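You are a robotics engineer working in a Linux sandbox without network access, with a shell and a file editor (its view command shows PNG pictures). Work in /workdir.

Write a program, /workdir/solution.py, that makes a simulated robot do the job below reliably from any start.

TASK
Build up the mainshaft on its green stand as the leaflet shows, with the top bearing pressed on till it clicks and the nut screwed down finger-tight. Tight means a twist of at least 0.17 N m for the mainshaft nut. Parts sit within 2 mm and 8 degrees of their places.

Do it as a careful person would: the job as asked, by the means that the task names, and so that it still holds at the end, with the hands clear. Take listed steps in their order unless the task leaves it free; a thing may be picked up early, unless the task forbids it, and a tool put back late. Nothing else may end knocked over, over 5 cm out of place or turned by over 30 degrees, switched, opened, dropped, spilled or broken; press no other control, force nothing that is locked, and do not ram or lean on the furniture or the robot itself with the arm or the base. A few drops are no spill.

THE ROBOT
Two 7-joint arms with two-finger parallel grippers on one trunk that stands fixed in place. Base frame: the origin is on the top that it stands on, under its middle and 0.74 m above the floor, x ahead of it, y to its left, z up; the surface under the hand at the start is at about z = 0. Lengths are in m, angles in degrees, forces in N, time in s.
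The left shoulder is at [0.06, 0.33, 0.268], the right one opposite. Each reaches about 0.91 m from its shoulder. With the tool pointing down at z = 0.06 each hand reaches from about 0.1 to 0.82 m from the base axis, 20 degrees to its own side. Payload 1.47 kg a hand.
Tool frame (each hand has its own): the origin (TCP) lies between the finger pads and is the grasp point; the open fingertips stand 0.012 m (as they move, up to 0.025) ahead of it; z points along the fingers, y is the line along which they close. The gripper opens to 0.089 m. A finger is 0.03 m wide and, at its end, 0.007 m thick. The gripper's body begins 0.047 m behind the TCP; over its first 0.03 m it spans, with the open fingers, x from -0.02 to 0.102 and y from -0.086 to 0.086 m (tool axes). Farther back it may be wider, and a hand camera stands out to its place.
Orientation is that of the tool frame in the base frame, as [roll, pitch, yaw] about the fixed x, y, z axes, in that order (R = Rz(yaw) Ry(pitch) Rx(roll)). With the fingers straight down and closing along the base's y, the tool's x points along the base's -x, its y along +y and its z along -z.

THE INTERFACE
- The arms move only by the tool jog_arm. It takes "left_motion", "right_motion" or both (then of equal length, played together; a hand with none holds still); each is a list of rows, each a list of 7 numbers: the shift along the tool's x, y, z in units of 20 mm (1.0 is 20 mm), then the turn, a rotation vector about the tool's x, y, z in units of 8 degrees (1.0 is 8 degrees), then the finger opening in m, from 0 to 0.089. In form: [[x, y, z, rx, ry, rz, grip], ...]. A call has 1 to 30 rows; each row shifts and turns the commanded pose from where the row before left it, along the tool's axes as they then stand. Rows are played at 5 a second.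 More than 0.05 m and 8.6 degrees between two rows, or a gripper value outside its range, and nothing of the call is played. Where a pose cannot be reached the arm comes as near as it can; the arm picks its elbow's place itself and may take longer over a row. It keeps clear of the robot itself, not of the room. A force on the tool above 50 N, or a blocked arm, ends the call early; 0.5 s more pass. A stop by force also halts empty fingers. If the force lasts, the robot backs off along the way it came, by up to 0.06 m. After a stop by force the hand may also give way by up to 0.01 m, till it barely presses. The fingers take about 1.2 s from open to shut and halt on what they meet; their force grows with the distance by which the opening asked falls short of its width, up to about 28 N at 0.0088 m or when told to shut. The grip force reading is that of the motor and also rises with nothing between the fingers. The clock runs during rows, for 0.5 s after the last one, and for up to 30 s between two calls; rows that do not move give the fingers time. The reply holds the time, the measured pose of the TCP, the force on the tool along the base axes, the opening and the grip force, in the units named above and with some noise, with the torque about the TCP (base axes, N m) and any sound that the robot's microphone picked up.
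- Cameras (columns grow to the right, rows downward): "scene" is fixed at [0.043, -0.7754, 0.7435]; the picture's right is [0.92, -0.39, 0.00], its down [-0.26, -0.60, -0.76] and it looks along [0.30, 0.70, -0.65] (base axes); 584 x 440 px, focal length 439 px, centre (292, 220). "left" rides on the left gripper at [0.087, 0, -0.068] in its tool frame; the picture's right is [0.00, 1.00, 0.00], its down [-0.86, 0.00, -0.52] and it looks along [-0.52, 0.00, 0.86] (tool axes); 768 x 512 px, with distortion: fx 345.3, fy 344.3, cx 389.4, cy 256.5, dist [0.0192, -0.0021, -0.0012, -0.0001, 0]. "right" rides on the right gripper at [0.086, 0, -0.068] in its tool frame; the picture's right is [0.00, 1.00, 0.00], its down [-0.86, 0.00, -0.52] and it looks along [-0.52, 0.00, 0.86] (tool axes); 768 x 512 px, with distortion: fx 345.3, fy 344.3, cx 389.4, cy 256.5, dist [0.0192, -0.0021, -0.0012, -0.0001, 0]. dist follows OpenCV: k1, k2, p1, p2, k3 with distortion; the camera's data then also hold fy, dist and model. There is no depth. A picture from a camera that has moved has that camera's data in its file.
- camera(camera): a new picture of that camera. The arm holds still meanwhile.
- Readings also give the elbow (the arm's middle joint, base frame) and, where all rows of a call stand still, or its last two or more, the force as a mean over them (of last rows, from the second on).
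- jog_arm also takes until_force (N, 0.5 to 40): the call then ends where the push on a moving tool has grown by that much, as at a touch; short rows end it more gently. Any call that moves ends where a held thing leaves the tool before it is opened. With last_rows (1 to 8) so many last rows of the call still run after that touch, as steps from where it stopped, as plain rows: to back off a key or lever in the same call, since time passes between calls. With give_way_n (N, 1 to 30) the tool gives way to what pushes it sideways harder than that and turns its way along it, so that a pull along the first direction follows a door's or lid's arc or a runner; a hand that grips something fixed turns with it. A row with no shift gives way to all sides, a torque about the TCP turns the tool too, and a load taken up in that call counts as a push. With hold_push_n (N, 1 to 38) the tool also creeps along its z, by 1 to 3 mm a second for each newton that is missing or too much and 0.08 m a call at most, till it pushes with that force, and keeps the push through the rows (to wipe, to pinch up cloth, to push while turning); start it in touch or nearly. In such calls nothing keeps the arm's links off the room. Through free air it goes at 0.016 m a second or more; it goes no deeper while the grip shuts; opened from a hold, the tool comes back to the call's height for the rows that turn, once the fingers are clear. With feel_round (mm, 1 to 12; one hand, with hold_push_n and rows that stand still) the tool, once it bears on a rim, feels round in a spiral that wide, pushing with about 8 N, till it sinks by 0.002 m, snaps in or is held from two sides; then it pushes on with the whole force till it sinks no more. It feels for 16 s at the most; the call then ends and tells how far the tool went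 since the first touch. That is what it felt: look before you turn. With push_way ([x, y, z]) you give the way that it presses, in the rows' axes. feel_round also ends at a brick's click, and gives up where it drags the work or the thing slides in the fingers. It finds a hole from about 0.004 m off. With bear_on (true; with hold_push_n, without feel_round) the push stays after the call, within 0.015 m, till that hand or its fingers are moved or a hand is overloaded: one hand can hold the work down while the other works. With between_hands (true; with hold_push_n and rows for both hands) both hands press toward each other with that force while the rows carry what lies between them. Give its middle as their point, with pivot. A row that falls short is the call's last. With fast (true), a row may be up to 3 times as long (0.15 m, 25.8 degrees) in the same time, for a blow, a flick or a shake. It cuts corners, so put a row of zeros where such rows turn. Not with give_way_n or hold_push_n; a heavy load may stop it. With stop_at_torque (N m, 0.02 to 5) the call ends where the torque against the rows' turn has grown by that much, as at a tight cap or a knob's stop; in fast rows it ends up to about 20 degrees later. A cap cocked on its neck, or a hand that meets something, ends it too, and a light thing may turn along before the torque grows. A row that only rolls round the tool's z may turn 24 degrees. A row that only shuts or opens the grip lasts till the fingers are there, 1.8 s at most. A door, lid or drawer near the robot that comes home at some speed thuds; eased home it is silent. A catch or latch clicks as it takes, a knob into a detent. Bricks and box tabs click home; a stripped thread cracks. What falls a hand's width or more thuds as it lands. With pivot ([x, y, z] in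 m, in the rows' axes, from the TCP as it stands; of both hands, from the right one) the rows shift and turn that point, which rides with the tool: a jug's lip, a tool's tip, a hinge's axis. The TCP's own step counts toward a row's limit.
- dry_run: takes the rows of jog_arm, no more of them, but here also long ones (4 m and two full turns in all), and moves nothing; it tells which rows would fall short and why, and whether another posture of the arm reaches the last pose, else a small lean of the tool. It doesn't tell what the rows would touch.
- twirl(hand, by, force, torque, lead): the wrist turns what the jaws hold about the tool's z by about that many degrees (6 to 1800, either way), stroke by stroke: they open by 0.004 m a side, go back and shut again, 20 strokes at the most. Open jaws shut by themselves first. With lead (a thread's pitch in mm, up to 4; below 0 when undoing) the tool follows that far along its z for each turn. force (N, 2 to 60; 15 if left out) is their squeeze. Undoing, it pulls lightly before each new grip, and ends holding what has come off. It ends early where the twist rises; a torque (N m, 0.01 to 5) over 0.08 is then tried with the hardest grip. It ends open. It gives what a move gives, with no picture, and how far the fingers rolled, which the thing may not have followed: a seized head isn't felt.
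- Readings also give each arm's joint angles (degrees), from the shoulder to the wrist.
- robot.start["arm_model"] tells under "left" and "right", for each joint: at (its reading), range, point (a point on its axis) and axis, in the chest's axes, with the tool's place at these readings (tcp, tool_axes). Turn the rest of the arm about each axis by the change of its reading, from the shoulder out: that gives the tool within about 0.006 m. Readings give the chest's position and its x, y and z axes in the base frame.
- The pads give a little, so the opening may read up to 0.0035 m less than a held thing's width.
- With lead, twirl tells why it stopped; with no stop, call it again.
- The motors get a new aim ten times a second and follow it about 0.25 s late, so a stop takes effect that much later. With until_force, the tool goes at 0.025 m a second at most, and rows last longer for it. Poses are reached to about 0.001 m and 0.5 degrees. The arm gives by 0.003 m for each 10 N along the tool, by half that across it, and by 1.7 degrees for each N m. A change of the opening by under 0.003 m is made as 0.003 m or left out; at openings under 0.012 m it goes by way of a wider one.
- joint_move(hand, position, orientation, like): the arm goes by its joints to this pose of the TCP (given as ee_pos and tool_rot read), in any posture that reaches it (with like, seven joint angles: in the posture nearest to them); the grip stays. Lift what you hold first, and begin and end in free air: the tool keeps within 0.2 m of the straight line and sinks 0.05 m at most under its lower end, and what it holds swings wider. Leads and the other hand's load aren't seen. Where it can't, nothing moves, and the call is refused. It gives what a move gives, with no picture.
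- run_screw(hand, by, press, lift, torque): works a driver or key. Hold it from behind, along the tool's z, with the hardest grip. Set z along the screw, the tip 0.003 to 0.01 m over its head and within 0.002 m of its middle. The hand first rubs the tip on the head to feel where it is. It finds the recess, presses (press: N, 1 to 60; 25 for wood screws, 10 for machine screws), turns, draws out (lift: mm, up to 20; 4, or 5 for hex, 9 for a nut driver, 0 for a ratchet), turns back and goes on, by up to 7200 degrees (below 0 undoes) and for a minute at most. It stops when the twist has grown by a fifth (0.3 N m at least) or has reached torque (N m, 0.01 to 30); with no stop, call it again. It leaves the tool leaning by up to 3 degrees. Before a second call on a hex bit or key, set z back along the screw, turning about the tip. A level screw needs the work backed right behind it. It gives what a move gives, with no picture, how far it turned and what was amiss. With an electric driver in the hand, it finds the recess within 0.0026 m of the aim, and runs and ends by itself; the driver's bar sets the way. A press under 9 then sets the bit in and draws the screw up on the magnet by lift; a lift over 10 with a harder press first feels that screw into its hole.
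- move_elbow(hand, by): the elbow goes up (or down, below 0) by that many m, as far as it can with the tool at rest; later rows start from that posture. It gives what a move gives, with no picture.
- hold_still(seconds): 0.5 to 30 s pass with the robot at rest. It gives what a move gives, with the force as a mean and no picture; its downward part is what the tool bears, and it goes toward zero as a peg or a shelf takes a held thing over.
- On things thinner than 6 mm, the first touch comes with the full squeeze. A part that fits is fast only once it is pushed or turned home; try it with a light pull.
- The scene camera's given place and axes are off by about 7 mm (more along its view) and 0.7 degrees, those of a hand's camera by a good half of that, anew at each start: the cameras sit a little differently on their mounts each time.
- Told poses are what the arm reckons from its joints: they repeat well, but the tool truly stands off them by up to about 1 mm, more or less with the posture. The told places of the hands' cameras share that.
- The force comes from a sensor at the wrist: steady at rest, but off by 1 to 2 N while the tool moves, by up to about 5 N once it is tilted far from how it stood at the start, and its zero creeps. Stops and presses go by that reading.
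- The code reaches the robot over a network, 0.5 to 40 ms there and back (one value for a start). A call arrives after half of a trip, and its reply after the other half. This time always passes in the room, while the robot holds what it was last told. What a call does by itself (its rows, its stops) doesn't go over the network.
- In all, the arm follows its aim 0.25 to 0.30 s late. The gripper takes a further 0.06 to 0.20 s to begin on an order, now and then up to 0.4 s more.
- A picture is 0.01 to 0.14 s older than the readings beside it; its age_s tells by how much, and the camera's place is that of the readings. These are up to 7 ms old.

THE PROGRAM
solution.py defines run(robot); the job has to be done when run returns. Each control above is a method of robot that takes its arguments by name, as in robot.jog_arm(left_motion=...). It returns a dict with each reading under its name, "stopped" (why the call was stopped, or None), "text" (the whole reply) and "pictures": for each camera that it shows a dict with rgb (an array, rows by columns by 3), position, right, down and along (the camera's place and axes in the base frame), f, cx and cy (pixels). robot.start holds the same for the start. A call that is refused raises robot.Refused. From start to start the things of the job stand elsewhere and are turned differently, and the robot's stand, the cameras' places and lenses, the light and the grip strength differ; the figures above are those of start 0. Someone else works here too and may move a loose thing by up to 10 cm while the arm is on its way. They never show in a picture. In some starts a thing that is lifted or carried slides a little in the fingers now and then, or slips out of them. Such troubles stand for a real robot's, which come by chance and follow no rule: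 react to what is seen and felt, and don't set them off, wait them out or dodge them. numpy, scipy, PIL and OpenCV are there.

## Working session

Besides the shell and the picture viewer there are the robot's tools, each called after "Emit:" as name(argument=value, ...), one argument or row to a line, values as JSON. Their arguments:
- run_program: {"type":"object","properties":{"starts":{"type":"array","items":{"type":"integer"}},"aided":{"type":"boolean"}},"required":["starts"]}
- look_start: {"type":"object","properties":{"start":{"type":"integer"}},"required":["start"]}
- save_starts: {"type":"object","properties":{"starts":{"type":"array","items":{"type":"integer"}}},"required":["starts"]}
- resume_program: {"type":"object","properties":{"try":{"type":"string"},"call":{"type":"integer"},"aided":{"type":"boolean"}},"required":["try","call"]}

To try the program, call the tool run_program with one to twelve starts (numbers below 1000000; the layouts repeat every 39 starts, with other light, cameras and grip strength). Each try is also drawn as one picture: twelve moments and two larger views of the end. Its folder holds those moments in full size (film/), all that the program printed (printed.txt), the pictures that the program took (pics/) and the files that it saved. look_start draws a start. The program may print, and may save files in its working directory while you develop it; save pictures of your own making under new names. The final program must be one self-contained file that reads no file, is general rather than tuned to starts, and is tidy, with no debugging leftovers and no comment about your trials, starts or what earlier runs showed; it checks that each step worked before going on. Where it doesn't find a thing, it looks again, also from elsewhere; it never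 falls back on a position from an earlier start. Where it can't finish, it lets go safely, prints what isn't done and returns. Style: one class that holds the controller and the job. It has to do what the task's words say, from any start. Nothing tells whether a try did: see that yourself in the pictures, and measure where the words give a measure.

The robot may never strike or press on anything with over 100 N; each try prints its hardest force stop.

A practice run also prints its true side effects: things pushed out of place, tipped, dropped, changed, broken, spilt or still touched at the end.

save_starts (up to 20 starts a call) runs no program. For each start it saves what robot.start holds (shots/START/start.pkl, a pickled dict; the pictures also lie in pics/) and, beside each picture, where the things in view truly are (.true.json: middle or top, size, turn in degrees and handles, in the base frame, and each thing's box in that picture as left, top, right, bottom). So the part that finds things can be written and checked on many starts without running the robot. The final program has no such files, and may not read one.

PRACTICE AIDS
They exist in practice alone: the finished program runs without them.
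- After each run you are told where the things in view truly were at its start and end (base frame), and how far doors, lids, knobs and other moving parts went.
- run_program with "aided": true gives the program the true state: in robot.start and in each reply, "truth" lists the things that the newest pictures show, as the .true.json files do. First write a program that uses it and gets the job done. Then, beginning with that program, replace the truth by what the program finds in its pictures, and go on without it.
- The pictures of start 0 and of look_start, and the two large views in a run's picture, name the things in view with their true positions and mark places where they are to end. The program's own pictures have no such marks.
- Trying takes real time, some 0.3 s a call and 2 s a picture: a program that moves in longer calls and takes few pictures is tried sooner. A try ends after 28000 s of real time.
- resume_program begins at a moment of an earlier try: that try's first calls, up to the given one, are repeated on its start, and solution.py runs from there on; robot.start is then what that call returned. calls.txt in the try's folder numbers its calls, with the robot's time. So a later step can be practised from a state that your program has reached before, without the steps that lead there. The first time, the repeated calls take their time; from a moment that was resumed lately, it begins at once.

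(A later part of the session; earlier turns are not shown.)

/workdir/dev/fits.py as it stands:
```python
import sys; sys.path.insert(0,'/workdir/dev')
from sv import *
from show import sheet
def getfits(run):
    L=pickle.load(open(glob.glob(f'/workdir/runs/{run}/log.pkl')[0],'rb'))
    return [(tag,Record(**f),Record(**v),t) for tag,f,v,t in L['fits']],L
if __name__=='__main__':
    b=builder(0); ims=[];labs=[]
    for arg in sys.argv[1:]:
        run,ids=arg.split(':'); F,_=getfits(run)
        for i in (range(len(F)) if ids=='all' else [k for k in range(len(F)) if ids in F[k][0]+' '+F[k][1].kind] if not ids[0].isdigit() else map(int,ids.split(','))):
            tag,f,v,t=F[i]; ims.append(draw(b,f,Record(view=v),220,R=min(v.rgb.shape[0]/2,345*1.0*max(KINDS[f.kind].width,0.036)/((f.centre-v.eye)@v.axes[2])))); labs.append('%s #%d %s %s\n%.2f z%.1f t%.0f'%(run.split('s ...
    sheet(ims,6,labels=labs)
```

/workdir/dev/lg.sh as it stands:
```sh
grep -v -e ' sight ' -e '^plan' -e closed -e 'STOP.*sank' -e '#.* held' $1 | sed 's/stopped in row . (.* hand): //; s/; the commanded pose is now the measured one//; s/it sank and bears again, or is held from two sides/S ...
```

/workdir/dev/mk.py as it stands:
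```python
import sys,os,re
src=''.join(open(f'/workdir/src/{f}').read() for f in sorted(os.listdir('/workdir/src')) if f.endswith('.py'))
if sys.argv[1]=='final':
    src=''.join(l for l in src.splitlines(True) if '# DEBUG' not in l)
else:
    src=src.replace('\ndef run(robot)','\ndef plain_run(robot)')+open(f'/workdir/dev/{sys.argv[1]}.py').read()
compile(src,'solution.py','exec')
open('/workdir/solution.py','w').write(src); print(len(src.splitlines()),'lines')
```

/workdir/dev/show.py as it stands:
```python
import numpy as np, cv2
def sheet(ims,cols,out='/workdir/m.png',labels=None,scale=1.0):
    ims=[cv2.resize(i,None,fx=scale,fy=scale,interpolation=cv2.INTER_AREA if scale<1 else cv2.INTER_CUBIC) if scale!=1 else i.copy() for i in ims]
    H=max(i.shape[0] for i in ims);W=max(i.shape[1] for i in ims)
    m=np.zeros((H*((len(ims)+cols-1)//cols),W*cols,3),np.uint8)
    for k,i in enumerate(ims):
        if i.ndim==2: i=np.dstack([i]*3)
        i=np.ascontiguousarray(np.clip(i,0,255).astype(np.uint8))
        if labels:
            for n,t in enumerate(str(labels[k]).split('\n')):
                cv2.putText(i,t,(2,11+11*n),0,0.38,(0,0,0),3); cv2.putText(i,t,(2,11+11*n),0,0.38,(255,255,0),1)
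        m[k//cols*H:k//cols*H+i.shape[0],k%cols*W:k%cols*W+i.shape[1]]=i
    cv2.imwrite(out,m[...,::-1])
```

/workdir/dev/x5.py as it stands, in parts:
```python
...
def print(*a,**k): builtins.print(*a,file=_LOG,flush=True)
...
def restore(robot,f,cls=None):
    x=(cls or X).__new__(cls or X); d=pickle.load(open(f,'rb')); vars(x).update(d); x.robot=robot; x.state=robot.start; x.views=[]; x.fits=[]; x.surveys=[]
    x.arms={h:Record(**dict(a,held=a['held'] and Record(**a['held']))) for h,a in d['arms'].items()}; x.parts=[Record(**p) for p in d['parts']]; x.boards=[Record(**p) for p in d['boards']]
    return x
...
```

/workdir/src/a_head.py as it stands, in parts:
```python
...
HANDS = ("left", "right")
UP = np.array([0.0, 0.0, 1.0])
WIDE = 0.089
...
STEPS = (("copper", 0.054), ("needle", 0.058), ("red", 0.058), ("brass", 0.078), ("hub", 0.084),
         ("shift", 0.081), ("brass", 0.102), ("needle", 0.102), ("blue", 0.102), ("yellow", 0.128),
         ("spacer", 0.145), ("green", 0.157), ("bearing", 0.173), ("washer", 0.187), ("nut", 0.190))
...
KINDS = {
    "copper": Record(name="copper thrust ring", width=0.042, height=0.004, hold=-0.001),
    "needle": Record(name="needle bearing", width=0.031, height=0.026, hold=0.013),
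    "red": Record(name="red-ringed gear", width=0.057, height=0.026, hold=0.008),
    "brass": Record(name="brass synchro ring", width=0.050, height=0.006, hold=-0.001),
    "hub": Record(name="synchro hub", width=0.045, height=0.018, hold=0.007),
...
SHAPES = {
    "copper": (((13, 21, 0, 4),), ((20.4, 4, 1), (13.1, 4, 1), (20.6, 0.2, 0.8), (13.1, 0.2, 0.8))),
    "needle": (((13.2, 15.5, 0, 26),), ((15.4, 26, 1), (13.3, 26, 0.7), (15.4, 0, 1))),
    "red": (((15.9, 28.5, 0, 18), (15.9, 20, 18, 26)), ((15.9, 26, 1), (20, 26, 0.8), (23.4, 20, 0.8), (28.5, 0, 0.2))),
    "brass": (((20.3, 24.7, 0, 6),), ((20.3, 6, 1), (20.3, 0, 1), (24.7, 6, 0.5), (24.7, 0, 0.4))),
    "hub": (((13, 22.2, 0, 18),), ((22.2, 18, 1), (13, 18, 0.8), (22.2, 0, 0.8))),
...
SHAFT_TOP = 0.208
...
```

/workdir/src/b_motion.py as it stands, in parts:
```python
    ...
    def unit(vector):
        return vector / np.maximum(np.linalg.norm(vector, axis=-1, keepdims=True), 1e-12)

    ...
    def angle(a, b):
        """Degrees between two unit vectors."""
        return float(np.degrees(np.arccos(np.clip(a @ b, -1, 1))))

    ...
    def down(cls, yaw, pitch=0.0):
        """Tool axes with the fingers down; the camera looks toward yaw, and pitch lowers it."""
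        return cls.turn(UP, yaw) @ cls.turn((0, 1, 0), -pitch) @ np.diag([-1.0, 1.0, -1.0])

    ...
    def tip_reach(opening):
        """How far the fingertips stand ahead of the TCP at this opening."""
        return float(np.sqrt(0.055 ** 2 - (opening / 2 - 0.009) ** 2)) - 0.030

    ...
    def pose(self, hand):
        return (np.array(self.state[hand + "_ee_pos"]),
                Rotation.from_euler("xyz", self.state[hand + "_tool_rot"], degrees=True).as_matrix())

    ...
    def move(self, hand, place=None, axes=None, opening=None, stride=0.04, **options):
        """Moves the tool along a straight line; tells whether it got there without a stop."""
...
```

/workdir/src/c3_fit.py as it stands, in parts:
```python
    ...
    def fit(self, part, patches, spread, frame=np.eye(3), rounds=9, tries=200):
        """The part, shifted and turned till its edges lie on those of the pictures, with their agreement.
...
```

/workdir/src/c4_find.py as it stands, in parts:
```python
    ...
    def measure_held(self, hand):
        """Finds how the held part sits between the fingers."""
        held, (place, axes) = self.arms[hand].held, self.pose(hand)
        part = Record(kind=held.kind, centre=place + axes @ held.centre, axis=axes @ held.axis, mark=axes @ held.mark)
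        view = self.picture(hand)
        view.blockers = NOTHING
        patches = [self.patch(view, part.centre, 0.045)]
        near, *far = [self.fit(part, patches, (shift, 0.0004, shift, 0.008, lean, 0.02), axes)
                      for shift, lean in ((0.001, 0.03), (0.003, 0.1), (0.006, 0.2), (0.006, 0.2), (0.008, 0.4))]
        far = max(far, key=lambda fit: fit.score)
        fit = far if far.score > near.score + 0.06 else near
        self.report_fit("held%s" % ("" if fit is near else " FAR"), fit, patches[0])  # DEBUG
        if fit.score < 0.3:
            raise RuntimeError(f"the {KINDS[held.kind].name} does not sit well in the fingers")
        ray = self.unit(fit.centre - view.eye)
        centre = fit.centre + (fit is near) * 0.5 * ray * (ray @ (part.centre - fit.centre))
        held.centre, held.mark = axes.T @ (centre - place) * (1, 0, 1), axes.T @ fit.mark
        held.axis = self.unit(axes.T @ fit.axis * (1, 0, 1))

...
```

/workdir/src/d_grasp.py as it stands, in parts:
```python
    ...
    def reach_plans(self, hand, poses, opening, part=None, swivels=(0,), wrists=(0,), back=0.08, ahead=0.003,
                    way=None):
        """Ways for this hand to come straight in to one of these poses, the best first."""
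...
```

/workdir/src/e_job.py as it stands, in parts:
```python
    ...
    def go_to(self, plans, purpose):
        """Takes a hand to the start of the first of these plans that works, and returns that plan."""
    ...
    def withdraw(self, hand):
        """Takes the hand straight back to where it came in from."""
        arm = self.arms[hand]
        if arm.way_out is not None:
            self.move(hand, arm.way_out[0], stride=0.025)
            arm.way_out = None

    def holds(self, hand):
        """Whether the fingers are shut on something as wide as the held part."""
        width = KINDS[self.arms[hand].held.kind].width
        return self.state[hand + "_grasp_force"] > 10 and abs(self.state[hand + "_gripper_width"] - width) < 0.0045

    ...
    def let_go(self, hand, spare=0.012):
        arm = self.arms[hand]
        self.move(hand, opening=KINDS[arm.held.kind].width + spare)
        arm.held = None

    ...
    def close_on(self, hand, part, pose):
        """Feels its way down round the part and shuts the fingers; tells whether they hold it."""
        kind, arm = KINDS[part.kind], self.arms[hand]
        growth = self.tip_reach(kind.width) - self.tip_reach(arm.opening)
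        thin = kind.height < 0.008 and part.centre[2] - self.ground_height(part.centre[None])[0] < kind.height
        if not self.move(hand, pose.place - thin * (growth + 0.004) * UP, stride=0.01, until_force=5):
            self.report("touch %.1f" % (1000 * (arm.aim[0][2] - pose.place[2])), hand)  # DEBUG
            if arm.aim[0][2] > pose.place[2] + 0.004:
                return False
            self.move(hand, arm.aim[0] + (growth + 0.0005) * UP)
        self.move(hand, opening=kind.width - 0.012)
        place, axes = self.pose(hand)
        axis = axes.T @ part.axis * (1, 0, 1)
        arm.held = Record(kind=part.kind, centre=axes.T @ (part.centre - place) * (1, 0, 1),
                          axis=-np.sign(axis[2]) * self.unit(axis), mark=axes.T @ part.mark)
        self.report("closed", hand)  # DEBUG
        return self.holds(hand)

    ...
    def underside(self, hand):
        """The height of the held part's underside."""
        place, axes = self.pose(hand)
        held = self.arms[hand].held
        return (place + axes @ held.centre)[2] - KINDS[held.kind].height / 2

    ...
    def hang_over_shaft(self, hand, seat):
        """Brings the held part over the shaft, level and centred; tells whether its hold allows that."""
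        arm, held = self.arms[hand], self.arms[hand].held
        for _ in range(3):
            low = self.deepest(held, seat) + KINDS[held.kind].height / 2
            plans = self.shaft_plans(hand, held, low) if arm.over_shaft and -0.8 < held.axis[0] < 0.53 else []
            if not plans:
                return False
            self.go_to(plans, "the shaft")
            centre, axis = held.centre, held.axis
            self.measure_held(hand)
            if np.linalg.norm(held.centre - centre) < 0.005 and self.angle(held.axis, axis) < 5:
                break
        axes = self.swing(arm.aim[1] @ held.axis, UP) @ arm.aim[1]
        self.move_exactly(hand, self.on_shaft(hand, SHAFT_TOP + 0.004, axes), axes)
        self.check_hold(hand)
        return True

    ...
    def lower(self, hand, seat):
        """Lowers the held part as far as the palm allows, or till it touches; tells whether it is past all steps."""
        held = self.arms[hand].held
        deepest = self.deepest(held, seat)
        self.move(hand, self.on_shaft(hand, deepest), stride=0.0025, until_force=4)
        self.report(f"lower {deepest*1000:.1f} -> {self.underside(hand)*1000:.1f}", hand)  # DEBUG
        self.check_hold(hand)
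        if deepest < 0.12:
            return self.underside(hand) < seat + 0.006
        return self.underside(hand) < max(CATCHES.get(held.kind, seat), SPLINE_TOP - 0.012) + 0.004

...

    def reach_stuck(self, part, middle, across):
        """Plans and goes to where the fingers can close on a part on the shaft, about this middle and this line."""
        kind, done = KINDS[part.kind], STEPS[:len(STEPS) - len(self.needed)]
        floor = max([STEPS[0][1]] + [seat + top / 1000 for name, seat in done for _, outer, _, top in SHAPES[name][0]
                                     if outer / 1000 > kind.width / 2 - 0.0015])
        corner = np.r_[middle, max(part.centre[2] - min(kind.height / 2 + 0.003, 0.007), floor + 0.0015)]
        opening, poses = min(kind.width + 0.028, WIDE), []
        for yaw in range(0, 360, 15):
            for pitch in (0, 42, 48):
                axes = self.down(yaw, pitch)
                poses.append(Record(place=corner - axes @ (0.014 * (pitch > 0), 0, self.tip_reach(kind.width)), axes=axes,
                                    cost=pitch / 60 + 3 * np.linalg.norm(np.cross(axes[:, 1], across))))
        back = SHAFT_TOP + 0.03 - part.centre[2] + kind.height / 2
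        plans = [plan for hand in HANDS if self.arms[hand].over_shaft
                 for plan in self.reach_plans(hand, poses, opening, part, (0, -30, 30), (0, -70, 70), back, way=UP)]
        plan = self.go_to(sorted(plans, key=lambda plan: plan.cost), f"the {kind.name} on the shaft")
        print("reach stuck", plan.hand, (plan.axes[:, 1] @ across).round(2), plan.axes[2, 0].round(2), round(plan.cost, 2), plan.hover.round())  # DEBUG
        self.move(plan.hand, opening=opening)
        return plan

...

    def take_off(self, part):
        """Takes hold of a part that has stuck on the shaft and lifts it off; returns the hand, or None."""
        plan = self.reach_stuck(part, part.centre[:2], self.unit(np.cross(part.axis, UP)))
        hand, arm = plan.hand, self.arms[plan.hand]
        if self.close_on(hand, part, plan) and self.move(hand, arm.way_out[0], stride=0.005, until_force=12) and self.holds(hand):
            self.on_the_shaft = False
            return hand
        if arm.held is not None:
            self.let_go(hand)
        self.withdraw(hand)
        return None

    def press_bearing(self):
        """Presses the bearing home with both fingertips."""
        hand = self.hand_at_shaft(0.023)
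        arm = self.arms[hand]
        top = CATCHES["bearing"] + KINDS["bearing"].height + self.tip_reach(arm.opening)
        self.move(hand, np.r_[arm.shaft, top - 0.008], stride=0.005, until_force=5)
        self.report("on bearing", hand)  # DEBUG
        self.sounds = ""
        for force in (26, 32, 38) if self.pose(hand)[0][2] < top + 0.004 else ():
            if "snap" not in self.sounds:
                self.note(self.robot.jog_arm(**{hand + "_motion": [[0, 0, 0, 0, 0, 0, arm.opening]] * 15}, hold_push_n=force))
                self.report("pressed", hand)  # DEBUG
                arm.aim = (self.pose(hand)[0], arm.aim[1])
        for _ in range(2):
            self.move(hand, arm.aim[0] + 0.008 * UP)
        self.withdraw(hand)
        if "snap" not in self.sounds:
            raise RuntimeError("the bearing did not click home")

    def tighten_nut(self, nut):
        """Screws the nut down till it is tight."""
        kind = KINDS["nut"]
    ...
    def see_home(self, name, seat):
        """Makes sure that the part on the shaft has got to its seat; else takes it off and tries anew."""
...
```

```bash
cd /workdir; sh dev/lg.sh runs/024_start4/log.txt 170
```

```text
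  #0 on shaft 4.2 2.9/0.80 brass [ 276.5 -102.3   85.2] tilt 10 score 0.87
  #1 on shaft 4.2 2.9/0.80 brass [ 276.5 -102.3   85.2] tilt 10 score 0.87
reach stuck right -1.0 -0.67 1.15 [ 72. -19.   2. 136. -36.  87. -52.]
  round it r 275.6 -97.6 104.9  F [-0.6, -0.2, 0.7] 0.07 w 0.0781 0.0 
  squeezed r 275.6 -97.6 104.9  F [-0.5, -0.3, 1.2] 0.07 w 0.0506 16.4 
  #2 on shaft 3.3 1.4/0.79 brass [ 279.  -101.4   84.3] tilt 11 score 0.88
  #3 on shaft 3.3 1.4/0.79 brass [ 279.  -101.4   84.3] tilt 11 score 0.88
reach stuck right -1.0 -0.67 1.13 [ 72. -19.   2. 136. -36.  87. -52.]
  round it r 275.2 -97.3 104.1  F [-0.4, -0.2, 0.4] 0.07 w 0.0784 0.0 
  squeezed r 275.2 -97.2 104.2  F [-0.3, 0.0, 0.5] 0.06 w 0.0506 17.6 
  #4 on shaft 3.6 1.3/0.81 brass [ 279.3 -101.6   84.6] tilt 10 score 0.91
  #5 on shaft 3.6 1.3/0.81 brass [ 279.3 -101.6   84.6] tilt 10 score 0.91
reach stuck right 1.0 -0.67 1.22 [ 23. -13.  -1. 129.  31.  92.  44.]
  round it r 283.2 -102.6 105.2  F [0.9, 0.6, -0.2] 0.04 w 0.0784 0.0 
  squeezed r 283.3 -102.6 105.3  F [1.0, 0.5, 0.0] 0.03 w 0.0493 27.4 
  #6 on shaft 3.3 1.3/0.80 brass [ 279.1 -101.5   84.3] tilt 9 score 0.87
  #7 on shaft 3.3 1.3/0.80 brass [ 279.1 -101.5   84.3] tilt 9 score 0.87
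reach stuck right -0.99 -0.67 1.41 [ 72. -19.   2. 136. -36.  87. -52.]
  round it r 275.4 -97.1 103.7  F [-0.3, -0.2, 0.6] 0.06 w 0.0781 0.1 
  squeezed r 275.7 -97.0 105.0  F [-0.6, -1.2, 3.6] 0.05 w 0.0506 15.6 
```

```bash
cd /workdir && cat > dev/x5_tail.py <<'EOF'

def run(robot):
    x=restore(robot,'/workdir/runs/023_start4/ck_00267.1_lead_brass.pkl')
    a=x.arms['left']; a.held=None; a.aim=x.pose('left'); a.opening=0.062; a.way_out=None; x.on_the_shaft=True
    try:
        for i in range(3):
            if x.on_the_shaft and x.see_home('brass',0.078): break
    finally:
        pickle.dump(dict(fits=x.fits,surveys=[]),open('log.pkl','wb'))
EOF
cat dev/x4.py dev/x5_tail.py > dev/x5.py; python dev/mk.py x5
```

```text
1683 lines
```

Emit:
resume_program(
  try="023_start4",
  call=231,
  aided=true,
)

```text
start 4: the program ran to its end; ended at 337 s after 22 calls; force stops 0; side effects: none; picture: runs/025_start4/film.png
truly, at the start (base frame, m): copper thrust ring middle [0.24, -0.22, 0.019], turned -90.0 degrees; red-ringed gear middle [0.429, 0.19, 0.022], turned 107.0 degrees; brass synchro ring middle [0.25, 0.021, 0.02], turned -59.0 degrees; synchro hub middle [0.136, -0.479, 0.009], turned 108.0 degrees; grooved shift sleeve middle [0.169, -0.12, 0.012], turned 104.0 degrees; brass synchro ring middle [0.325, -0.305, 0.02], turned -24.0 degrees; needle bearing middle [0.286, -0.519, 0.013], turned 174.0 degrees; blue-ringed gear middle [0.103, -0.242, 0.013], turned 83.0 degrees; yellow-ringed gear middle [0.416, -0.078, 0.009], turned -144.0 degrees; distance sleeve middle [0.203, 0.19, 0.011], turned 123.0 degrees; green-ringed gear middle [0.396, -0.181, 0.017], turned 159.0 degrees; black lock washer middle [0.34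, 0.188, 0.019], turned 51.0 degrees; mainshaft bearing middle [0.408, -0.433, 0.015], turned -18.0 degrees; mainshaft nut middle [0.451, 0.011, 0.016], turned -106.0 degrees; left gear board middle [0.338, 0.103, 0.009], turned -92.0 degrees; mainshaft leaflet middle [0.608, -0.08, 0.133], turned -85.0 degrees
truly, at the end (base frame, m): needle bearing middle [0.28, -0.1, 0.071], turned -29.0 degrees; red-ringed gear middle [0.281, -0.1, 0.071], turned 89.0 degrees; brass synchro ring middle [0.28, 0.105, 0.012], turned -46.0 degrees; synchro hub middle [0.136, -0.479, 0.009], turned 108.0 degrees; grooved shift sleeve middle [0.169, -0.12, 0.012], turned 104.0 degrees; brass synchro ring middle [0.325, -0.305, 0.02], turned -24.0 degrees; needle bearing middle [0.286, -0.519, 0.013], turned 174.0 degrees; blue-ringed gear middle [0.103, -0.242, 0.013], turned 83.0 degrees; yellow-ringed gear middle [0.416, -0.078, 0.009], turned -144.0 degrees; distance sleeve middle [0.203, 0.19, 0.011], turned 123.0 degrees; green-ringed gear middle [0.396, -0.181, 0.017], turned 159.0 degrees; black lock washer middle [0.34, 0.188, 0.019], turned 51.0 degrees; mainshaft bearing middle [0.408, -0.433, 0.015], turned -18.0 degrees; mainshaft nut middle [0.451, 0.011, 0.016], turned -106.0 degrees; left gear board middle [0.338, 0.103, 0.009], turned -92.0 degrees; pump gear middle [0.26, 0.31, 0.036], turned -90.0 degrees
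```

```bash
cd /workdir; sh dev/lg.sh runs/025_start4/log.txt 170; grep -e closed -e held runs/025_start4/log.txt | cut -c1-150;  python dev/fits.py 025_start4:all
```

```text
  #0 on shaft 4.2 2.9/0.81 brass [ 276.4 -102.2   85.2] tilt 9 score 0.86
  #1 on shaft 4.2 2.9/0.81 brass [ 276.4 -102.2   85.2] tilt 9 score 0.86
reach stuck right -0.99 -0.74 1.48 [ 40.  10.  -0. 103.   8. 114.  10.]
  put down pitch 57 r 275.3 97.4 46.2 TOUCH F [0.5, 0.3, -0.3] -0.04 w 0.0486 26.4 
  closed r 282.8 -98.6 104.9  F [1.1, 0.5, 0.0] -0.05 w 0.0486 26.9 
```

```bash
cd /workdir && python - <<'EOF'
p='src/e_job.py'; s=open(p).read()
a=s.index('    def reach_stuck(self'); b=s.index('    def press_bearing(self):')
new='''    def take_off(self, part):
        """Takes hold of a part that has stuck on the shaft and lifts it off; returns the hand, or None.

        Deep down the hand has to lean, so that the palm passes the shaft; it can then lead the part to its seat.
        """
        kind, done = KINDS[part.kind], STEPS[:len(STEPS) - len(self.needed)]
        floor = max([STEPS[0][1]] + [seat + top / 1000 for name, seat in done for _, outer, _, top in SHAPES[name][0]
                                     if outer / 1000 > kind.width / 2 - 0.0015])
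        corner = np.r_[part.centre[:2], max(part.centre[2] - min(kind.height / 2 + 0.003, 0.007), floor + 0.0015)]
        opening, poses = min(kind.width + 0.026, WIDE), []
        for yaw in range(0, 360, 15):
            for pitch in (0, 41, 47, 53):
                axes = self.down(yaw, pitch)
                lean = self.angle(part.axis, -axes[:, 2])
                if lean < 64:
                    poses.append(Record(place=corner - axes @ (0.014 * (pitch > 0), 0, self.tip_reach(kind.width)), axes=axes,
                                        cost=(pitch > 0) * (0.5 + abs(lean - 45) / 20) + 6 * abs(axes[:, 1] @ part.axis)))
        back = SHAFT_TOP + 0.03 - part.centre[2] + kind.height / 2
        plans = [plan for hand in HANDS if self.arms[hand].over_shaft
                 for plan in self.reach_plans(hand, poses, opening, part, (0, -30, 30), (0, -70, 70), back, way=UP)]
        plan = self.go_to(sorted(plans, key=lambda plan: plan.cost), f"the {kind.name} on the shaft")
        hand, arm = plan.hand, self.arms[plan.hand]
        print("take off", hand, (plan.axes.T @ part.axis).round(2), plan.axes[2, 0].round(2), round(plan.cost, 2), plan.hover.round())  # DEBUG
        self.move(hand, opening=opening)
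        if self.close_on(hand, part, plan) and self.move(hand, arm.way_out[0], stride=0.005, until_force=12) and self.holds(hand):
            self.on_the_shaft = False
            return hand
        if arm.held is not None:
            self.let_go(hand)
        self.withdraw(hand)
        return None

'''
s=s[:a]+new+s[b:]
s=s.replace("-0.8 < held.axis[0] < 0.53","-0.92 < held.axis[0] < 0.53")
s=s.replace("return self.underside(hand) < seat + 0.006","return self.underside(hand) < seat + 0.0045")
open(p,'w').write(s)
EOF
cat dev/x4.py dev/x5_tail.py > dev/x5.py; python dev/mk.py x5
```

```text
1669 lines
```

Emit:
resume_program(
  try="023_start4",
  call=231,
  aided=true,
)

```text
start 4: the program ran to its end; ended at 370 s after 45 calls; force stops 0; side effects: none; picture: runs/026_start4/film.png
truly, at the start (base frame, m): copper thrust ring middle [0.24, -0.22, 0.019], turned -90.0 degrees; red-ringed gear middle [0.429, 0.19, 0.022], turned 107.0 degrees; brass synchro ring middle [0.25, 0.021, 0.02], turned -59.0 degrees; synchro hub middle [0.136, -0.479, 0.009], turned 108.0 degrees; grooved shift sleeve middle [0.169, -0.12, 0.012], turned 104.0 degrees; brass synchro ring middle [0.325, -0.305, 0.02], turned -24.0 degrees; needle bearing middle [0.286, -0.519, 0.013], turned 174.0 degrees; blue-ringed gear middle [0.103, -0.242, 0.013], turned 83.0 degrees; yellow-ringed gear middle [0.416, -0.078, 0.009], turned -144.0 degrees; distance sleeve middle [0.203, 0.19, 0.011], turned 123.0 degrees; green-ringed gear middle [0.396, -0.181, 0.017], turned 159.0 degrees; black lock washer middle [0.34, 0.188, 0.019], turned 51.0 degrees; mainshaft bearing middle [0.408, -0.433, 0.015], turned -18.0 degrees; mainshaft nut middle [0.451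, 0.011, 0.016], turned -106.0 degrees; left gear board middle [0.338, 0.103, 0.009], turned -92.0 degrees; mainshaft leaflet middle [0.608, -0.08, 0.133], turned -85.0 degrees
truly, at the end (base frame, m): needle bearing middle [0.28, -0.1, 0.071], turned -29.0 degrees; red-ringed gear middle [0.28, -0.1, 0.071], turned 89.0 degrees; brass synchro ring middle [0.28, -0.099, 0.081], turned -156.0 degrees; synchro hub middle [0.136, -0.479, 0.009], turned 108.0 degrees; grooved shift sleeve middle [0.169, -0.12, 0.012], turned 104.0 degrees; brass synchro ring middle [0.325, -0.305, 0.02], turned -24.0 degrees; needle bearing middle [0.286, -0.519, 0.013], turned 174.0 degrees; blue-ringed gear middle [0.103, -0.242, 0.013], turned 83.0 degrees; yellow-ringed gear middle [0.416, -0.078, 0.009], turned -144.0 degrees; distance sleeve middle [0.203, 0.19, 0.011], turned 123.0 degrees; green-ringed gear middle [0.396, -0.181, 0.017], turned 159.0 degrees; black lock washer middle [0.34, 0.188, 0.019], turned 51.0 degrees; mainshaft bearing middle [0.408, -0.433, 0.015], turned -18.0 degrees; mainshaft nut middle [0.451, 0.011, 0.016], turned -106.0 degrees; right gear board middle [0.325, -0.305, 0.009], turned -90.0 degrees; left gear board middle [0.338, 0.103, 0.009], turned -92.0 degrees
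```

```bash
cd /workdir; cat runs/026_start4/log.txt | sed 's/stopped in row . (.* hand): //' | cut -c1-170;  python dev/fits.py 026_start4:all
```

```text
  #0 on shaft 3.8 3.0/0.79 brass [ 276.6 -102.5   84.8] tilt 9 score 0.86
  #1 on shaft 3.8 3.0/0.79 brass [ 276.6 -102.5   84.8] tilt 9 score 0.86
take off right [-0.7 -0.  -0.7] -0.8 1.27 [ 80. -49.   1. 164. -57.  68. -75.]
  closed r 267.4 -102.6 103.5  F [-0.8, -0.3, 1.6] 0.13 w 0.0493 26.9 
  #2 held brass [ 278.6 -100.4  262.5] tilt 6 score 0.58
     held [ 9.4  0.  18.6] -> [ 9.2 -0.  18.6] pitch 44.3 -> 45.8
  gauge 11.24 r 279.9 -104.7 213.8 TOUCH F [-0.1, 0.5, 0.1] -0.01 w 0.0493 27.1 
  gauge -14.19 r 275.2 -79.7 213.2 TOUCH F [0.0, -1.2, 0.0] 0.01 w 0.0493 26.7 
    GAUGE brass right shift -1.47 play 12.72/12.30
  gauge 12.83 r 290.2 -90.1 213.4 TOUCH F [-0.9, -0.4, 0.5] -0.01 w 0.0493 27.1 
  gauge -11.97 r 265.7 -94.0 214.4 TOUCH F [1.0, 0.0, 0.1] -0.03 w 0.0493 26.5 
    GAUGE brass right shift 0.43 play 12.40/12.30
     PEEK brass r off [ 0.   0.  -0.3] tool xy [0. 0.] tilt 7 yaw -157.0
  lower 76.0 -> 81.0 r 278.1 -91.1 103.6 TOUCH F [0.4, -0.1, 0.5] -0.02 w 0.0493 26.1 
     PEEK brass r off [ 0.   0.  -0.2] tool xy [0. 0.] tilt 7 yaw -157.0
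  #3 on shaft 0.6 0.8/0.85 brass [279.5 -99.7  81.6] tilt 2 score 0.85
  #4 on shaft 0.6 0.8/0.85 brass [279.5 -99.7  81.6] tilt 2 score 0.85
```

```bash
cd /workdir && awk '/== shift 359/,/== brass 545/' runs/023_start23/log.txt | sed 's/stopped in row . (.* hand): //' | grep -v gauge | cut -c1-200; awk '{n[$4]++} END{for(k in n) print k,n[k]}' runs/023_start23/calls.txt
```

```text
== shift 359.5
plan left 105 15 0.018 0.94 [ 90. -40.  -0. 169.   4.  66.  13.]
  #25 sight shift [ 44.2 159.2  12. ] tilt 1 score 0.77
  #26 sight shift [ 38.5 163.4  21.4] tilt 9 score 0.39
Mishap: the shift sleeve is not where it was seen.
== shift 367.7
survey 16 views 420.7 {'left': (True, array([-3.1, -1.4, -3.3,  4.2, -1.1,  5.8])), 'right': (True, array([ 3.2,  0.3, -5. ,  0.5, -0.8,  1.7]))} 2 boards
  blue 232 -467 12 t0 0.99; green 53 -127 8 t0 0.94; yellow 258 161 18 t0 0.94; washer 325 240 19 t0 0.91; brass 341 -248 20 t0 0.88; bearing 375 -439 7 t0 0.81; needle 360 122 22 t10 0.74; spacer 428
plan right 330 -40 0.018 1.91 [  86.   16.   -4.  125.   64.   43. -118.]
  #27 sight shift [  4.3 215.2  13.8] tilt 1 score 0.81
  #28 sight shift [  5.1 214.9  13.6] tilt 10 score 0.80
  touch 0.0 r 11.3 209.2 44.3  F [-0.6, -0.1, 0.4] -0.05 w 0.0784 0.1 ["right hand out of reach, approached as far as the arm can: row 3 (row 3: the arm would meet the robot's body; short by 0.008 m a
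  closed r 11.1 210.9 49.6  F [-0.3, -0.6, 0.8] -0.03 w 0.0484 0.4 
no way True right [  92.   14.   -5.  125.   52.   35. -106.]
plan left 315 -40 0.018 2.13 [ 106.  -38.  -26.  168.    2.   73. -136.]
  #29 sight shift [  6.3 221.7  14.5] tilt 0 score 0.87
no way True right [ 97.  13.  -6. 127.  49.  28. -86.]
no way False right [  76.   30.   -6.  111. -111.  -41.   61.]
no way True right [  90.   12.   -3.  130.   76.   30. -114.]
plan right 60 15 0.018 2.12 [  95.   16.    3.  120.  -19.   33. -127.]
  #30 sight shift [  5.6 221.8  11.7] tilt 0 score 0.74
  #31 sight shift [  5.5 221.6  12. ] tilt 0 score 0.70
  closed r 6.5 222.0 35.0  F [-0.1, -0.7, 1.4] 0.0 w 0.06 28.3 
  #32 held shift [280.2 -50.5 261.1] tilt 0 score 0.71
     held [ 6.7  0.  22. ] -> [ 7.1  0.  22.2] pitch 14.9 -> 14.9
    GAUGE shift right shift -0.64 play 15.74/15.00
    GAUGE shift right shift 0.30 play 15.90/15.00
     PEEK shift r off [ 0.  0. -0.] tool xy [0. 0.] tilt 0 yaw -13.0
  lower 130.4 -> 131.1 r 280.5 -51.4 166.4  F [-0.6, 0.1, -1.2] 0.03 w 0.06 27.6 
     PEEK shift r off [ 0.   0.  -0.2] tool xy [0. 0.] tilt 0 yaw -13.0
  #33 on shaft -0.2 0.5/0.65 shift [280.  -50.4  92.8] tilt 1 score 0.65
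  #34 on shaft -0.2 0.5/0.65 shift [280.  -50.4  92.8] tilt 1 score 0.65
== brass 545.1
camera 150
jog_arm 415
joint_move 191
twirl 3
dry_run 39
```

```bash
cd /workdir && grep -h "out of reach" runs/*/log.txt | cut -c1-600 | sed 's/.*\["//' | sort | uniq -c | head; grep -h "^refused" runs/02*/log.txt | cut -c1-260 | head
```

```text
      1 right hand out of reach, approached as far as the arm can: row 3 (row 3: the arm would meet the robot's body; short by 0.008 m and 0.0 degrees)"]
```

```bash
cd /workdir && python - <<'EOF'
p='src/e_job.py'; s=open(p).read()
s=s.replace("            if arm.aim[0][2] > pose.place[2] + 0.004:","            if self.pose(hand)[0][2] > pose.place[2] + 0.004:")
open(p,'w').write(s)
p='src/c4_find.py'; s=open(p).read()
s=s.replace("        held.axis = self.unit(axes.T @ fit.axis * (1, 0, 1))","        held.axis = self.unit(axes.T @ fit.axis * (1, abs(axes[:, 1] @ fit.axis) > 0.06, 1))")
open(p,'w').write(s)
EOF
python dev/mk.py x4
```

```text
1660 lines
```

Emit:
run_program(
  starts=[1,12,11,17,28,33],
  aided=true,
)

```text
start 1: the program ran to its end; ended at 1764 s after 1146 calls; force stops 0; side effects: none; picture: runs/027_start1/film.png
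truly, at the start (base frame, m): copper thrust ring middle [0.227, -0.116, 0.019], turned -91.0 degrees; needle bearing middle [0.513, 0.258, 0.013], turned -29.0 degrees; red-ringed gear middle [0.39, 0.294, 0.022], turned -84.0 degrees; brass synchro ring middle [0.24, 0.12, 0.02], turned -57.0 degrees; synchro hub middle [0.427, 0.025, 0.009], turned 11.0 degrees; grooved shift sleeve middle [0.389, 0.182, 0.021], turned -143.0 degrees; brass synchro ring middle [0.311, -0.202, 0.02], turned -25.0 degrees; needle bearing middle [0.414, -0.065, 0.017], turned -133.0 degrees; blue-ringed gear middle [0.17, -0.249, 0.018], turned 2.0 degrees; yellow-ringed gear middle [0.216, 0.308, 0.018], turned 15.0 degrees; distance sleeve middle [0.278, 0.044, 0.016], turned 175.0 degrees; green-ringed gear middle [0.482, -0.368, 0.008], turned 138.0 degrees; black lock washer middle [0.325, 0.29, 0.019], turned 53.0 degrees; mainshaft bearing middle [0.304, -0.411, 0.007], turned -126.0 degrees; mainshaft nut middle [0.107, -0.007, 0.007], turned 30.0 degrees; pump gear middle [0.26, 0.41, 0.036], turned -90.0 degrees
truly, at the end (base frame, m): red-ringed gear middle [0.281, 0.0, 0.071], turned -54.0 degrees; brass synchro ring middle [0.28, 0.001, 0.105], turned -81.0 degrees; grooved shift sleeve middle [0.279, 0.0, 0.093], turned -172.0 degrees; blue-ringed gear middle [0.28, 0.001, 0.115], turned 44.0 degrees; yellow-ringed gear middle [0.28, 0.0, 0.137], turned 91.0 degrees; distance sleeve middle [0.28, 0.0, 0.151], turned 113.0 degrees; green-ringed gear middle [0.28, 0.0, 0.165], turned -153.0 degrees; black lock washer middle [0.28, 0.001, 0.189], turned -14.0 degrees; mainshaft bearing middle [0.28, 0.0, 0.18], turned -37.0 degrees; mainshaft nut middle [0.28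, 0.0, 0.197], turned 81.0 degrees
needed []

start 12: the program ran to its end; ended at 1188 s after 818 calls; force stops 0; side effects: none; picture: runs/027_start12/film.png
truly, at the start (base frame, m): copper thrust ring middle [0.247, -0.138, 0.019], turned -86.0 degrees; needle bearing middle [0.429, 0.011, 0.013], turned 93.0 degrees; red-ringed gear middle [0.446, 0.188, 0.022], turned 102.0 degrees; brass synchro ring middle [0.24, 0.12, 0.02], turned -57.0 degrees; synchro hub middle [0.338, -0.001, 0.016], turned 101.0 degrees; grooved shift sleeve middle [0.101, 0.025, 0.012], turned 70.0 degrees; brass synchro ring middle [0.338, -0.217, 0.02], turned -20.0 degrees; needle bearing middle [0.289, -0.343, 0.022], turned 28.0 degrees; blue-ringed gear middle [0.222, -0.366, 0.017], turned 24.0 degrees; yellow-ringed gear middle [0.049, 0.216, 0.009], turned -4.0 degrees; distance sleeve middle [0.389, 0.074, 0.013], turned -98.0 degrees; green-ringed gear middle [0.411, -0.155, 0.017], turned 145.0 degrees; black lock washer middle [0.325, 0.29, 0.019], turned 53.0 degrees; mainshaft nut middle [0.392, 0.273, 0.016], turned 63.0 degrees; mainshaft leaflet middle [0.59, -0.029, 0.133], turned -90.0 degrees
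truly, at the end (base frame, m): red-ringed gear middle [0.281, 0.001, 0.071], turned 81.0 degrees; grooved shift sleeve middle [0.279, 0.0, 0.093], turned 76.0 degrees; brass synchro ring middle [0.281, -0.001, 0.105], turned 24.0 degrees; blue-ringed gear middle [0.281, -0.001, 0.115], turned 113.0 degrees; yellow-ringed gear middle [0.28, 0.0, 0.137], turned -149.0 degrees; distance sleeve middle [0.28, 0.0, 0.151], turned -71.0 degrees; green-ringed gear middle [0.28, 0.0, 0.165], turned -147.0 degrees; black lock washer middle [0.28, 0.0, 0.189], turned -20.0 degrees; mainshaft bearing middle [0.28, 0.0, 0.18], turned 91.0 degrees; mainshaft nut middle [0.28, 0.0, 0.197], turned 16.0 degrees; pump cover middle [0.29, 0.58, 0.069], turned -90.0 degrees; brass wear plate middle [0.29, 0.58, 0.055], turned -90.0 degrees; flange nut middle [0.29, 0.524, 0.082], turned -90.0 degrees; pump gear middle [0.26, 0.41, 0.036], turned -90.0 degrees; wooden gear block middle [0.26, 0.41, 0.013], turned -90.0 degrees
needed []

start 11: the program ran to its end; ended at 1121 s after 820 calls; force stops 0; side effects: none; picture: runs/027_start11/film.png
truly, at the start (base frame, m): copper thrust ring middle [0.24, -0.12, 0.019], turned -90.0 degrees; needle bearing middle [0.113, 0.207, 0.013], turned 123.0 degrees; red-ringed gear middle [0.36, 0.208, 0.022], turned -120.0 degrees; brass synchro ring middle [0.261, 0.12, 0.02], turned -55.0 degrees; synchro hub middle [0.153, 0.073, 0.009], turned 47.0 degrees; grooved shift sleeve middle [0.136, -0.061, 0.012], turned 33.0 degrees; brass synchro ring middle [0.325, -0.205, 0.02], turned -24.0 degrees; needle bearing middle [0.417, -0.146, 0.022], turned 111.0 degrees; blue-ringed gear middle [0.434, -0.214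, 0.022], turned 67.0 degrees; yellow-ringed gear middle [0.438, -0.002, 0.009], turned -35.0 degrees; distance sleeve middle [0.219, 0.33, 0.012], turned 151.0 degrees; green-ringed gear middle [0.356, 0.028, 0.008], turned -61.0 degrees; black lock washer middle [0.339, 0.293, 0.019], turned 55.0 degrees; mainshaft bearing middle [0.063, -0.243, 0.007], turned -80.0 degrees; mainshaft nut middle [0.479, 0.292, 0.012], turned -78.0 degrees; left gear board middle [0.342, 0.209, 0.009], turned -88.0 degrees
truly, at the end (base frame, m): red-ringed gear middle [0.281, 0.0, 0.071], turned -146.0 degrees; grooved shift sleeve middle [0.28, 0.0, 0.093], turned -13.0 degrees; blue-ringed gear middle [0.28, 0.0, 0.115], turned 98.0 degrees; yellow-ringed gear middle [0.28, 0.0, 0.137], turned -33.0 degrees; black lock washer middle [0.279, 0.0, 0.189], turned -37.0 degrees; mainshaft bearing middle [0.28, 0.0, 0.18], turned -66.0 degrees; mainshaft nut middle [0.28, 0.0, 0.197], turned -100.0 degrees; pump cover middle [0.29, 0.58, 0.069], turned -90.0 degrees; flange nut middle [0.29, 0.524, 0.082], turned -90.0 degrees; pump gear middle [0.26, 0.41, 0.036], turned -90.0 degrees; wooden gear block middle [0.26, 0.41, 0.013], turned -90.0 degrees
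needed []

start 17: the program ran to its end; ended at 1424 s after 957 calls; force stops 0; side effects: none; picture: runs/027_start17/film.png
truly, at the start (base frame, m): copper thrust ring middle [0.24, -0.12, 0.019], turned -90.0 degrees; needle bearing middle [0.437, 0.199, 0.022], turned 70.0 degrees; red-ringed gear middle [0.386, 0.019, 0.013], turned -18.0 degrees; brass synchro ring middle [0.247, 0.113, 0.02], turned -57.0 degrees; synchro hub middle [0.089, -0.065, 0.009], turned 68.0 degrees; grooved shift sleeve middle [0.155, 0.064, 0.012], turned -76.0 degrees; brass synchro ring middle [0.325, -0.205, 0.02], turned -24.0 degrees; needle bearing middle [0.357, -0.363, 0.015], turned 177.0 degrees; blue-ringed gear middle [0.441, -0.211, 0.022], turned 26.0 degrees; yellow-ringed gear middle [0.212, 0.216, 0.018], turned 80.0 degrees; distance sleeve middle [0.42, 0.289, 0.015], turned -98.0 degrees; green-ringed gear middle [0.417, -0.329, 0.017], turned 160.0 degrees; black lock washer middle [0.333, 0.283, 0.019], turned 53.0 degrees; mainshaft bearing middle [0.193, -0.218, 0.014], turned 175.0 degrees; mainshaft nut middle [0.46, -0.044, 0.007], turned -154.0 degrees; right gear board middle [0.325, -0.205, 0.009], turned -90.0 degrees
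truly, at the end (base frame, m): red-ringed gear middle [0.281, -0.001, 0.071], turned -16.0 degrees; brass synchro ring middle [0.28, 0.0, 0.105], turned -78.0 degrees; grooved shift sleeve middle [0.28, 0.0, 0.093], turned -76.0 degrees; blue-ringed gear middle [0.28, 0.0, 0.115], turned 54.0 degrees; yellow-ringed gear middle [0.28, 0.0, 0.137], turned 29.0 degrees; distance sleeve middle [0.28, 0.0, 0.151], turned -98.0 degrees; green-ringed gear middle [0.28, 0.0, 0.165], turned -150.0 degrees; black lock washer middle [0.28, 0.0, 0.189], turned -16.0 degrees; mainshaft bearing middle [0.28, 0.0, 0.18], turned -77.0 degrees; mainshaft nut middle [0.28, 0.0, 0.197], turned 54.0 degrees; pump gear middle [0.26, 0.41, 0.036], turned -90.0 degrees; wooden gear block middle [0.26, 0.41, 0.013], turned -90.0 degrees
needed []

start 28: the program ran to its end; ended at 1676 s after 993 calls; force stops 0; side effects: none; picture: runs/027_start28/film.png
truly, at the start (base frame, m): copper thrust ring middle [0.195, -0.361, 0.019], turned -88.0 degrees; needle bearing middle [0.08, 0.108, 0.013], turned -134.0 degrees; red-ringed gear middle [0.367, 0.032, 0.022], turned -122.0 degrees; brass synchro ring middle [0.187, -0.138, 0.02], turned -57.0 degrees; synchro hub middle [0.202, -0.64, 0.009], turned 13.0 degrees; grooved shift sleeve middle [0.35, -0.156, 0.021], turned -152.0 degrees; brass synchro ring middle [0.284, -0.442, 0.02], turned -22.0 degrees; needle bearing middle [0.055, -0.413, 0.013], turned 33.0 degrees; blue-ringed gear middle [0.325, -0.297, 0.017], turned 63.0 degrees; yellow-ringed gear middle [0.054, -0.11, 0.009], turned -171.0 degrees; distance sleeve middle [0.319, -0.064, 0.015], turned 55.0 degrees; green-ringed gear middle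 [0.389, -0.417, 0.017], turned -78.0 degrees; black lock washer middle [0.272, 0.032, 0.019], turned 53.0 degrees; mainshaft bearing middle [0.319, -0.644, 0.007], turned -92.0 degrees; mainshaft nut middle [0.144, -0.223, 0.007], turned -65.0 degrees
truly, at the end (base frame, m): red-ringed gear middle [0.23, -0.25, 0.071], turned -69.0 degrees; brass synchro ring middle [0.23, -0.25, 0.105], turned -96.0 degrees; synchro hub middle [0.23, -0.25, 0.093], turned 88.0 degrees; grooved shift sleeve middle [0.23, -0.25, 0.093], turned 102.0 degrees; needle bearing middle [0.055, -0.413, 0.013], turned 33.0 degrees; blue-ringed gear middle [0.325, -0.297, 0.017], turned 63.0 degrees; yellow-ringed gear middle [0.054, -0.11, 0.009], turned -171.0 degrees; distance sleeve middle [0.319, -0.064, 0.015], turned 55.0 degrees; green-ringed gear middle [0.389, -0.417, 0.017], turned -78.0 degrees; black lock washer middle [0.272, 0.032, 0.019], turned 53.0 degrees; mainshaft nut middle [0.144, -0.223, 0.007], turned -65.0 degrees; flange nut middle [0.24, 0.386, 0.082], turned -90.0 degrees; pump cover middle [0.24, 0.33, 0.069], turned -90.0 degrees; brass wear plate middle [0.24, 0.33, 0.055], turned -90.0 degrees; right gear board middle [0.284, -0.442, 0.009], turned -88.0 degrees
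needed ['needle', 'blue', 'yellow', 'spacer', 'green', 'bearing', 'washer', 'nut']

start 33: the program ran to its end; ended at 990 s after 732 calls; force stops 0; side effects: none; picture: runs/027_start33/film.png
truly, at the start (base frame, m): copper thrust ring middle [0.24, -0.52, 0.019], turned -90.0 degrees; needle bearing middle [0.377, -0.424, 0.013], turned 114.0 degrees; red-ringed gear middle [0.16, -0.135, 0.022], turned -106.0 degrees; brass synchro ring middle [0.179, -0.297, 0.02], turned -52.0 degrees; synchro hub middle [0.202, -0.804, 0.009], turned 25.0 degrees; grooved shift sleeve middle [0.109, -0.478, 0.012], turned -45.0 degrees; brass synchro ring middle [0.325, -0.605, 0.02], turned -24.0 degrees; needle bearing middle [0.318, -0.706, 0.022], turned 32.0 degrees; blue-ringed gear middle [0.12, -0.709, 0.013], turned 147.0 degrees; yellow-ringed gear middle [0.306, -0.246, 0.018], turned 96.0 degrees; distance sleeve middle [0.444, -0.274, 0.006], turned 174.0 degrees; green-ringed gear middle [0.437, -0.434, 0.008], turned -97.0 degrees; black lock washer middle [0.249, -0.12, 0.019], turned 58.0 degrees; mainshaft bearing middle [0.141, -0.609, 0.007], turned 72.0 degrees; mainshaft nut middle [0.355, -0.159, 0.016], turned -149.0 degrees; flange nut middle [0.29, 0.124, 0.082], turned -90.0 degrees
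truly, at the end (base frame, m): red-ringed gear middle [0.28, -0.401, 0.071], turned 174.0 degrees; grooved shift sleeve middle [0.279, -0.401, 0.093], turned 15.0 degrees; blue-ringed gear middle [0.28, -0.401, 0.115], turned -158.0 degrees; yellow-ringed gear middle [0.28, -0.4, 0.137], turned 88.0 degrees; black lock washer middle [0.281, -0.4, 0.189], turned -6.0 degrees; mainshaft bearing middle [0.28, -0.4, 0.18], turned 127.0 degrees; mainshaft nut middle [0.28, -0.4, 0.197], turned -178.0 degrees; flange nut middle [0.29, 0.236, 0.082], turned -90.0 degrees; pump cover middle [0.29, 0.18, 0.069], turned -90.0 degrees; brass wear plate middle [0.29, 0.18, 0.055], turned -90.0 degrees; right gear board middle [0.325, -0.605, 0.009], turned -90.0 degrees; flange nut middle [0.29, 0.124, 0.082], turned -90.0 degrees; oil pump leaflet middle [0.619, 0.18, 0.133], turned -90.0 degrees
needed []
```

```bash
cd /workdir; for d in runs/027_*; do echo $d; tail -2 $d/log.txt | cut -c1-200; grep -c Mishap $d/log.txt; done
```

```text
runs/027_start1
The mainshaft is built up, with the bearing pressed home and the nut tight.
real 1749 sim 1763.7
6
runs/027_start11
The mainshaft is built up, with the bearing pressed home and the nut tight.
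real 1088 sim 1121.1
0
runs/027_start12
The mainshaft is built up, with the bearing pressed home and the nut tight.
real 1093 sim 1187.5
0
runs/027_start17
The mainshaft is built up, with the bearing pressed home and the nut tight.
real 1381 sim 1424.3
1
runs/027_start28
Not done: needle bearing, blue-ringed gear, yellow-ringed gear, distance sleeve, green-ringed gear, mainshaft bearing, lock washer, mainshaft nut.
real 1560 sim 1676.5
13
runs/027_start33
The mainshaft is built up, with the bearing pressed home and the nut tight.
real 980 sim 990.0
1
```

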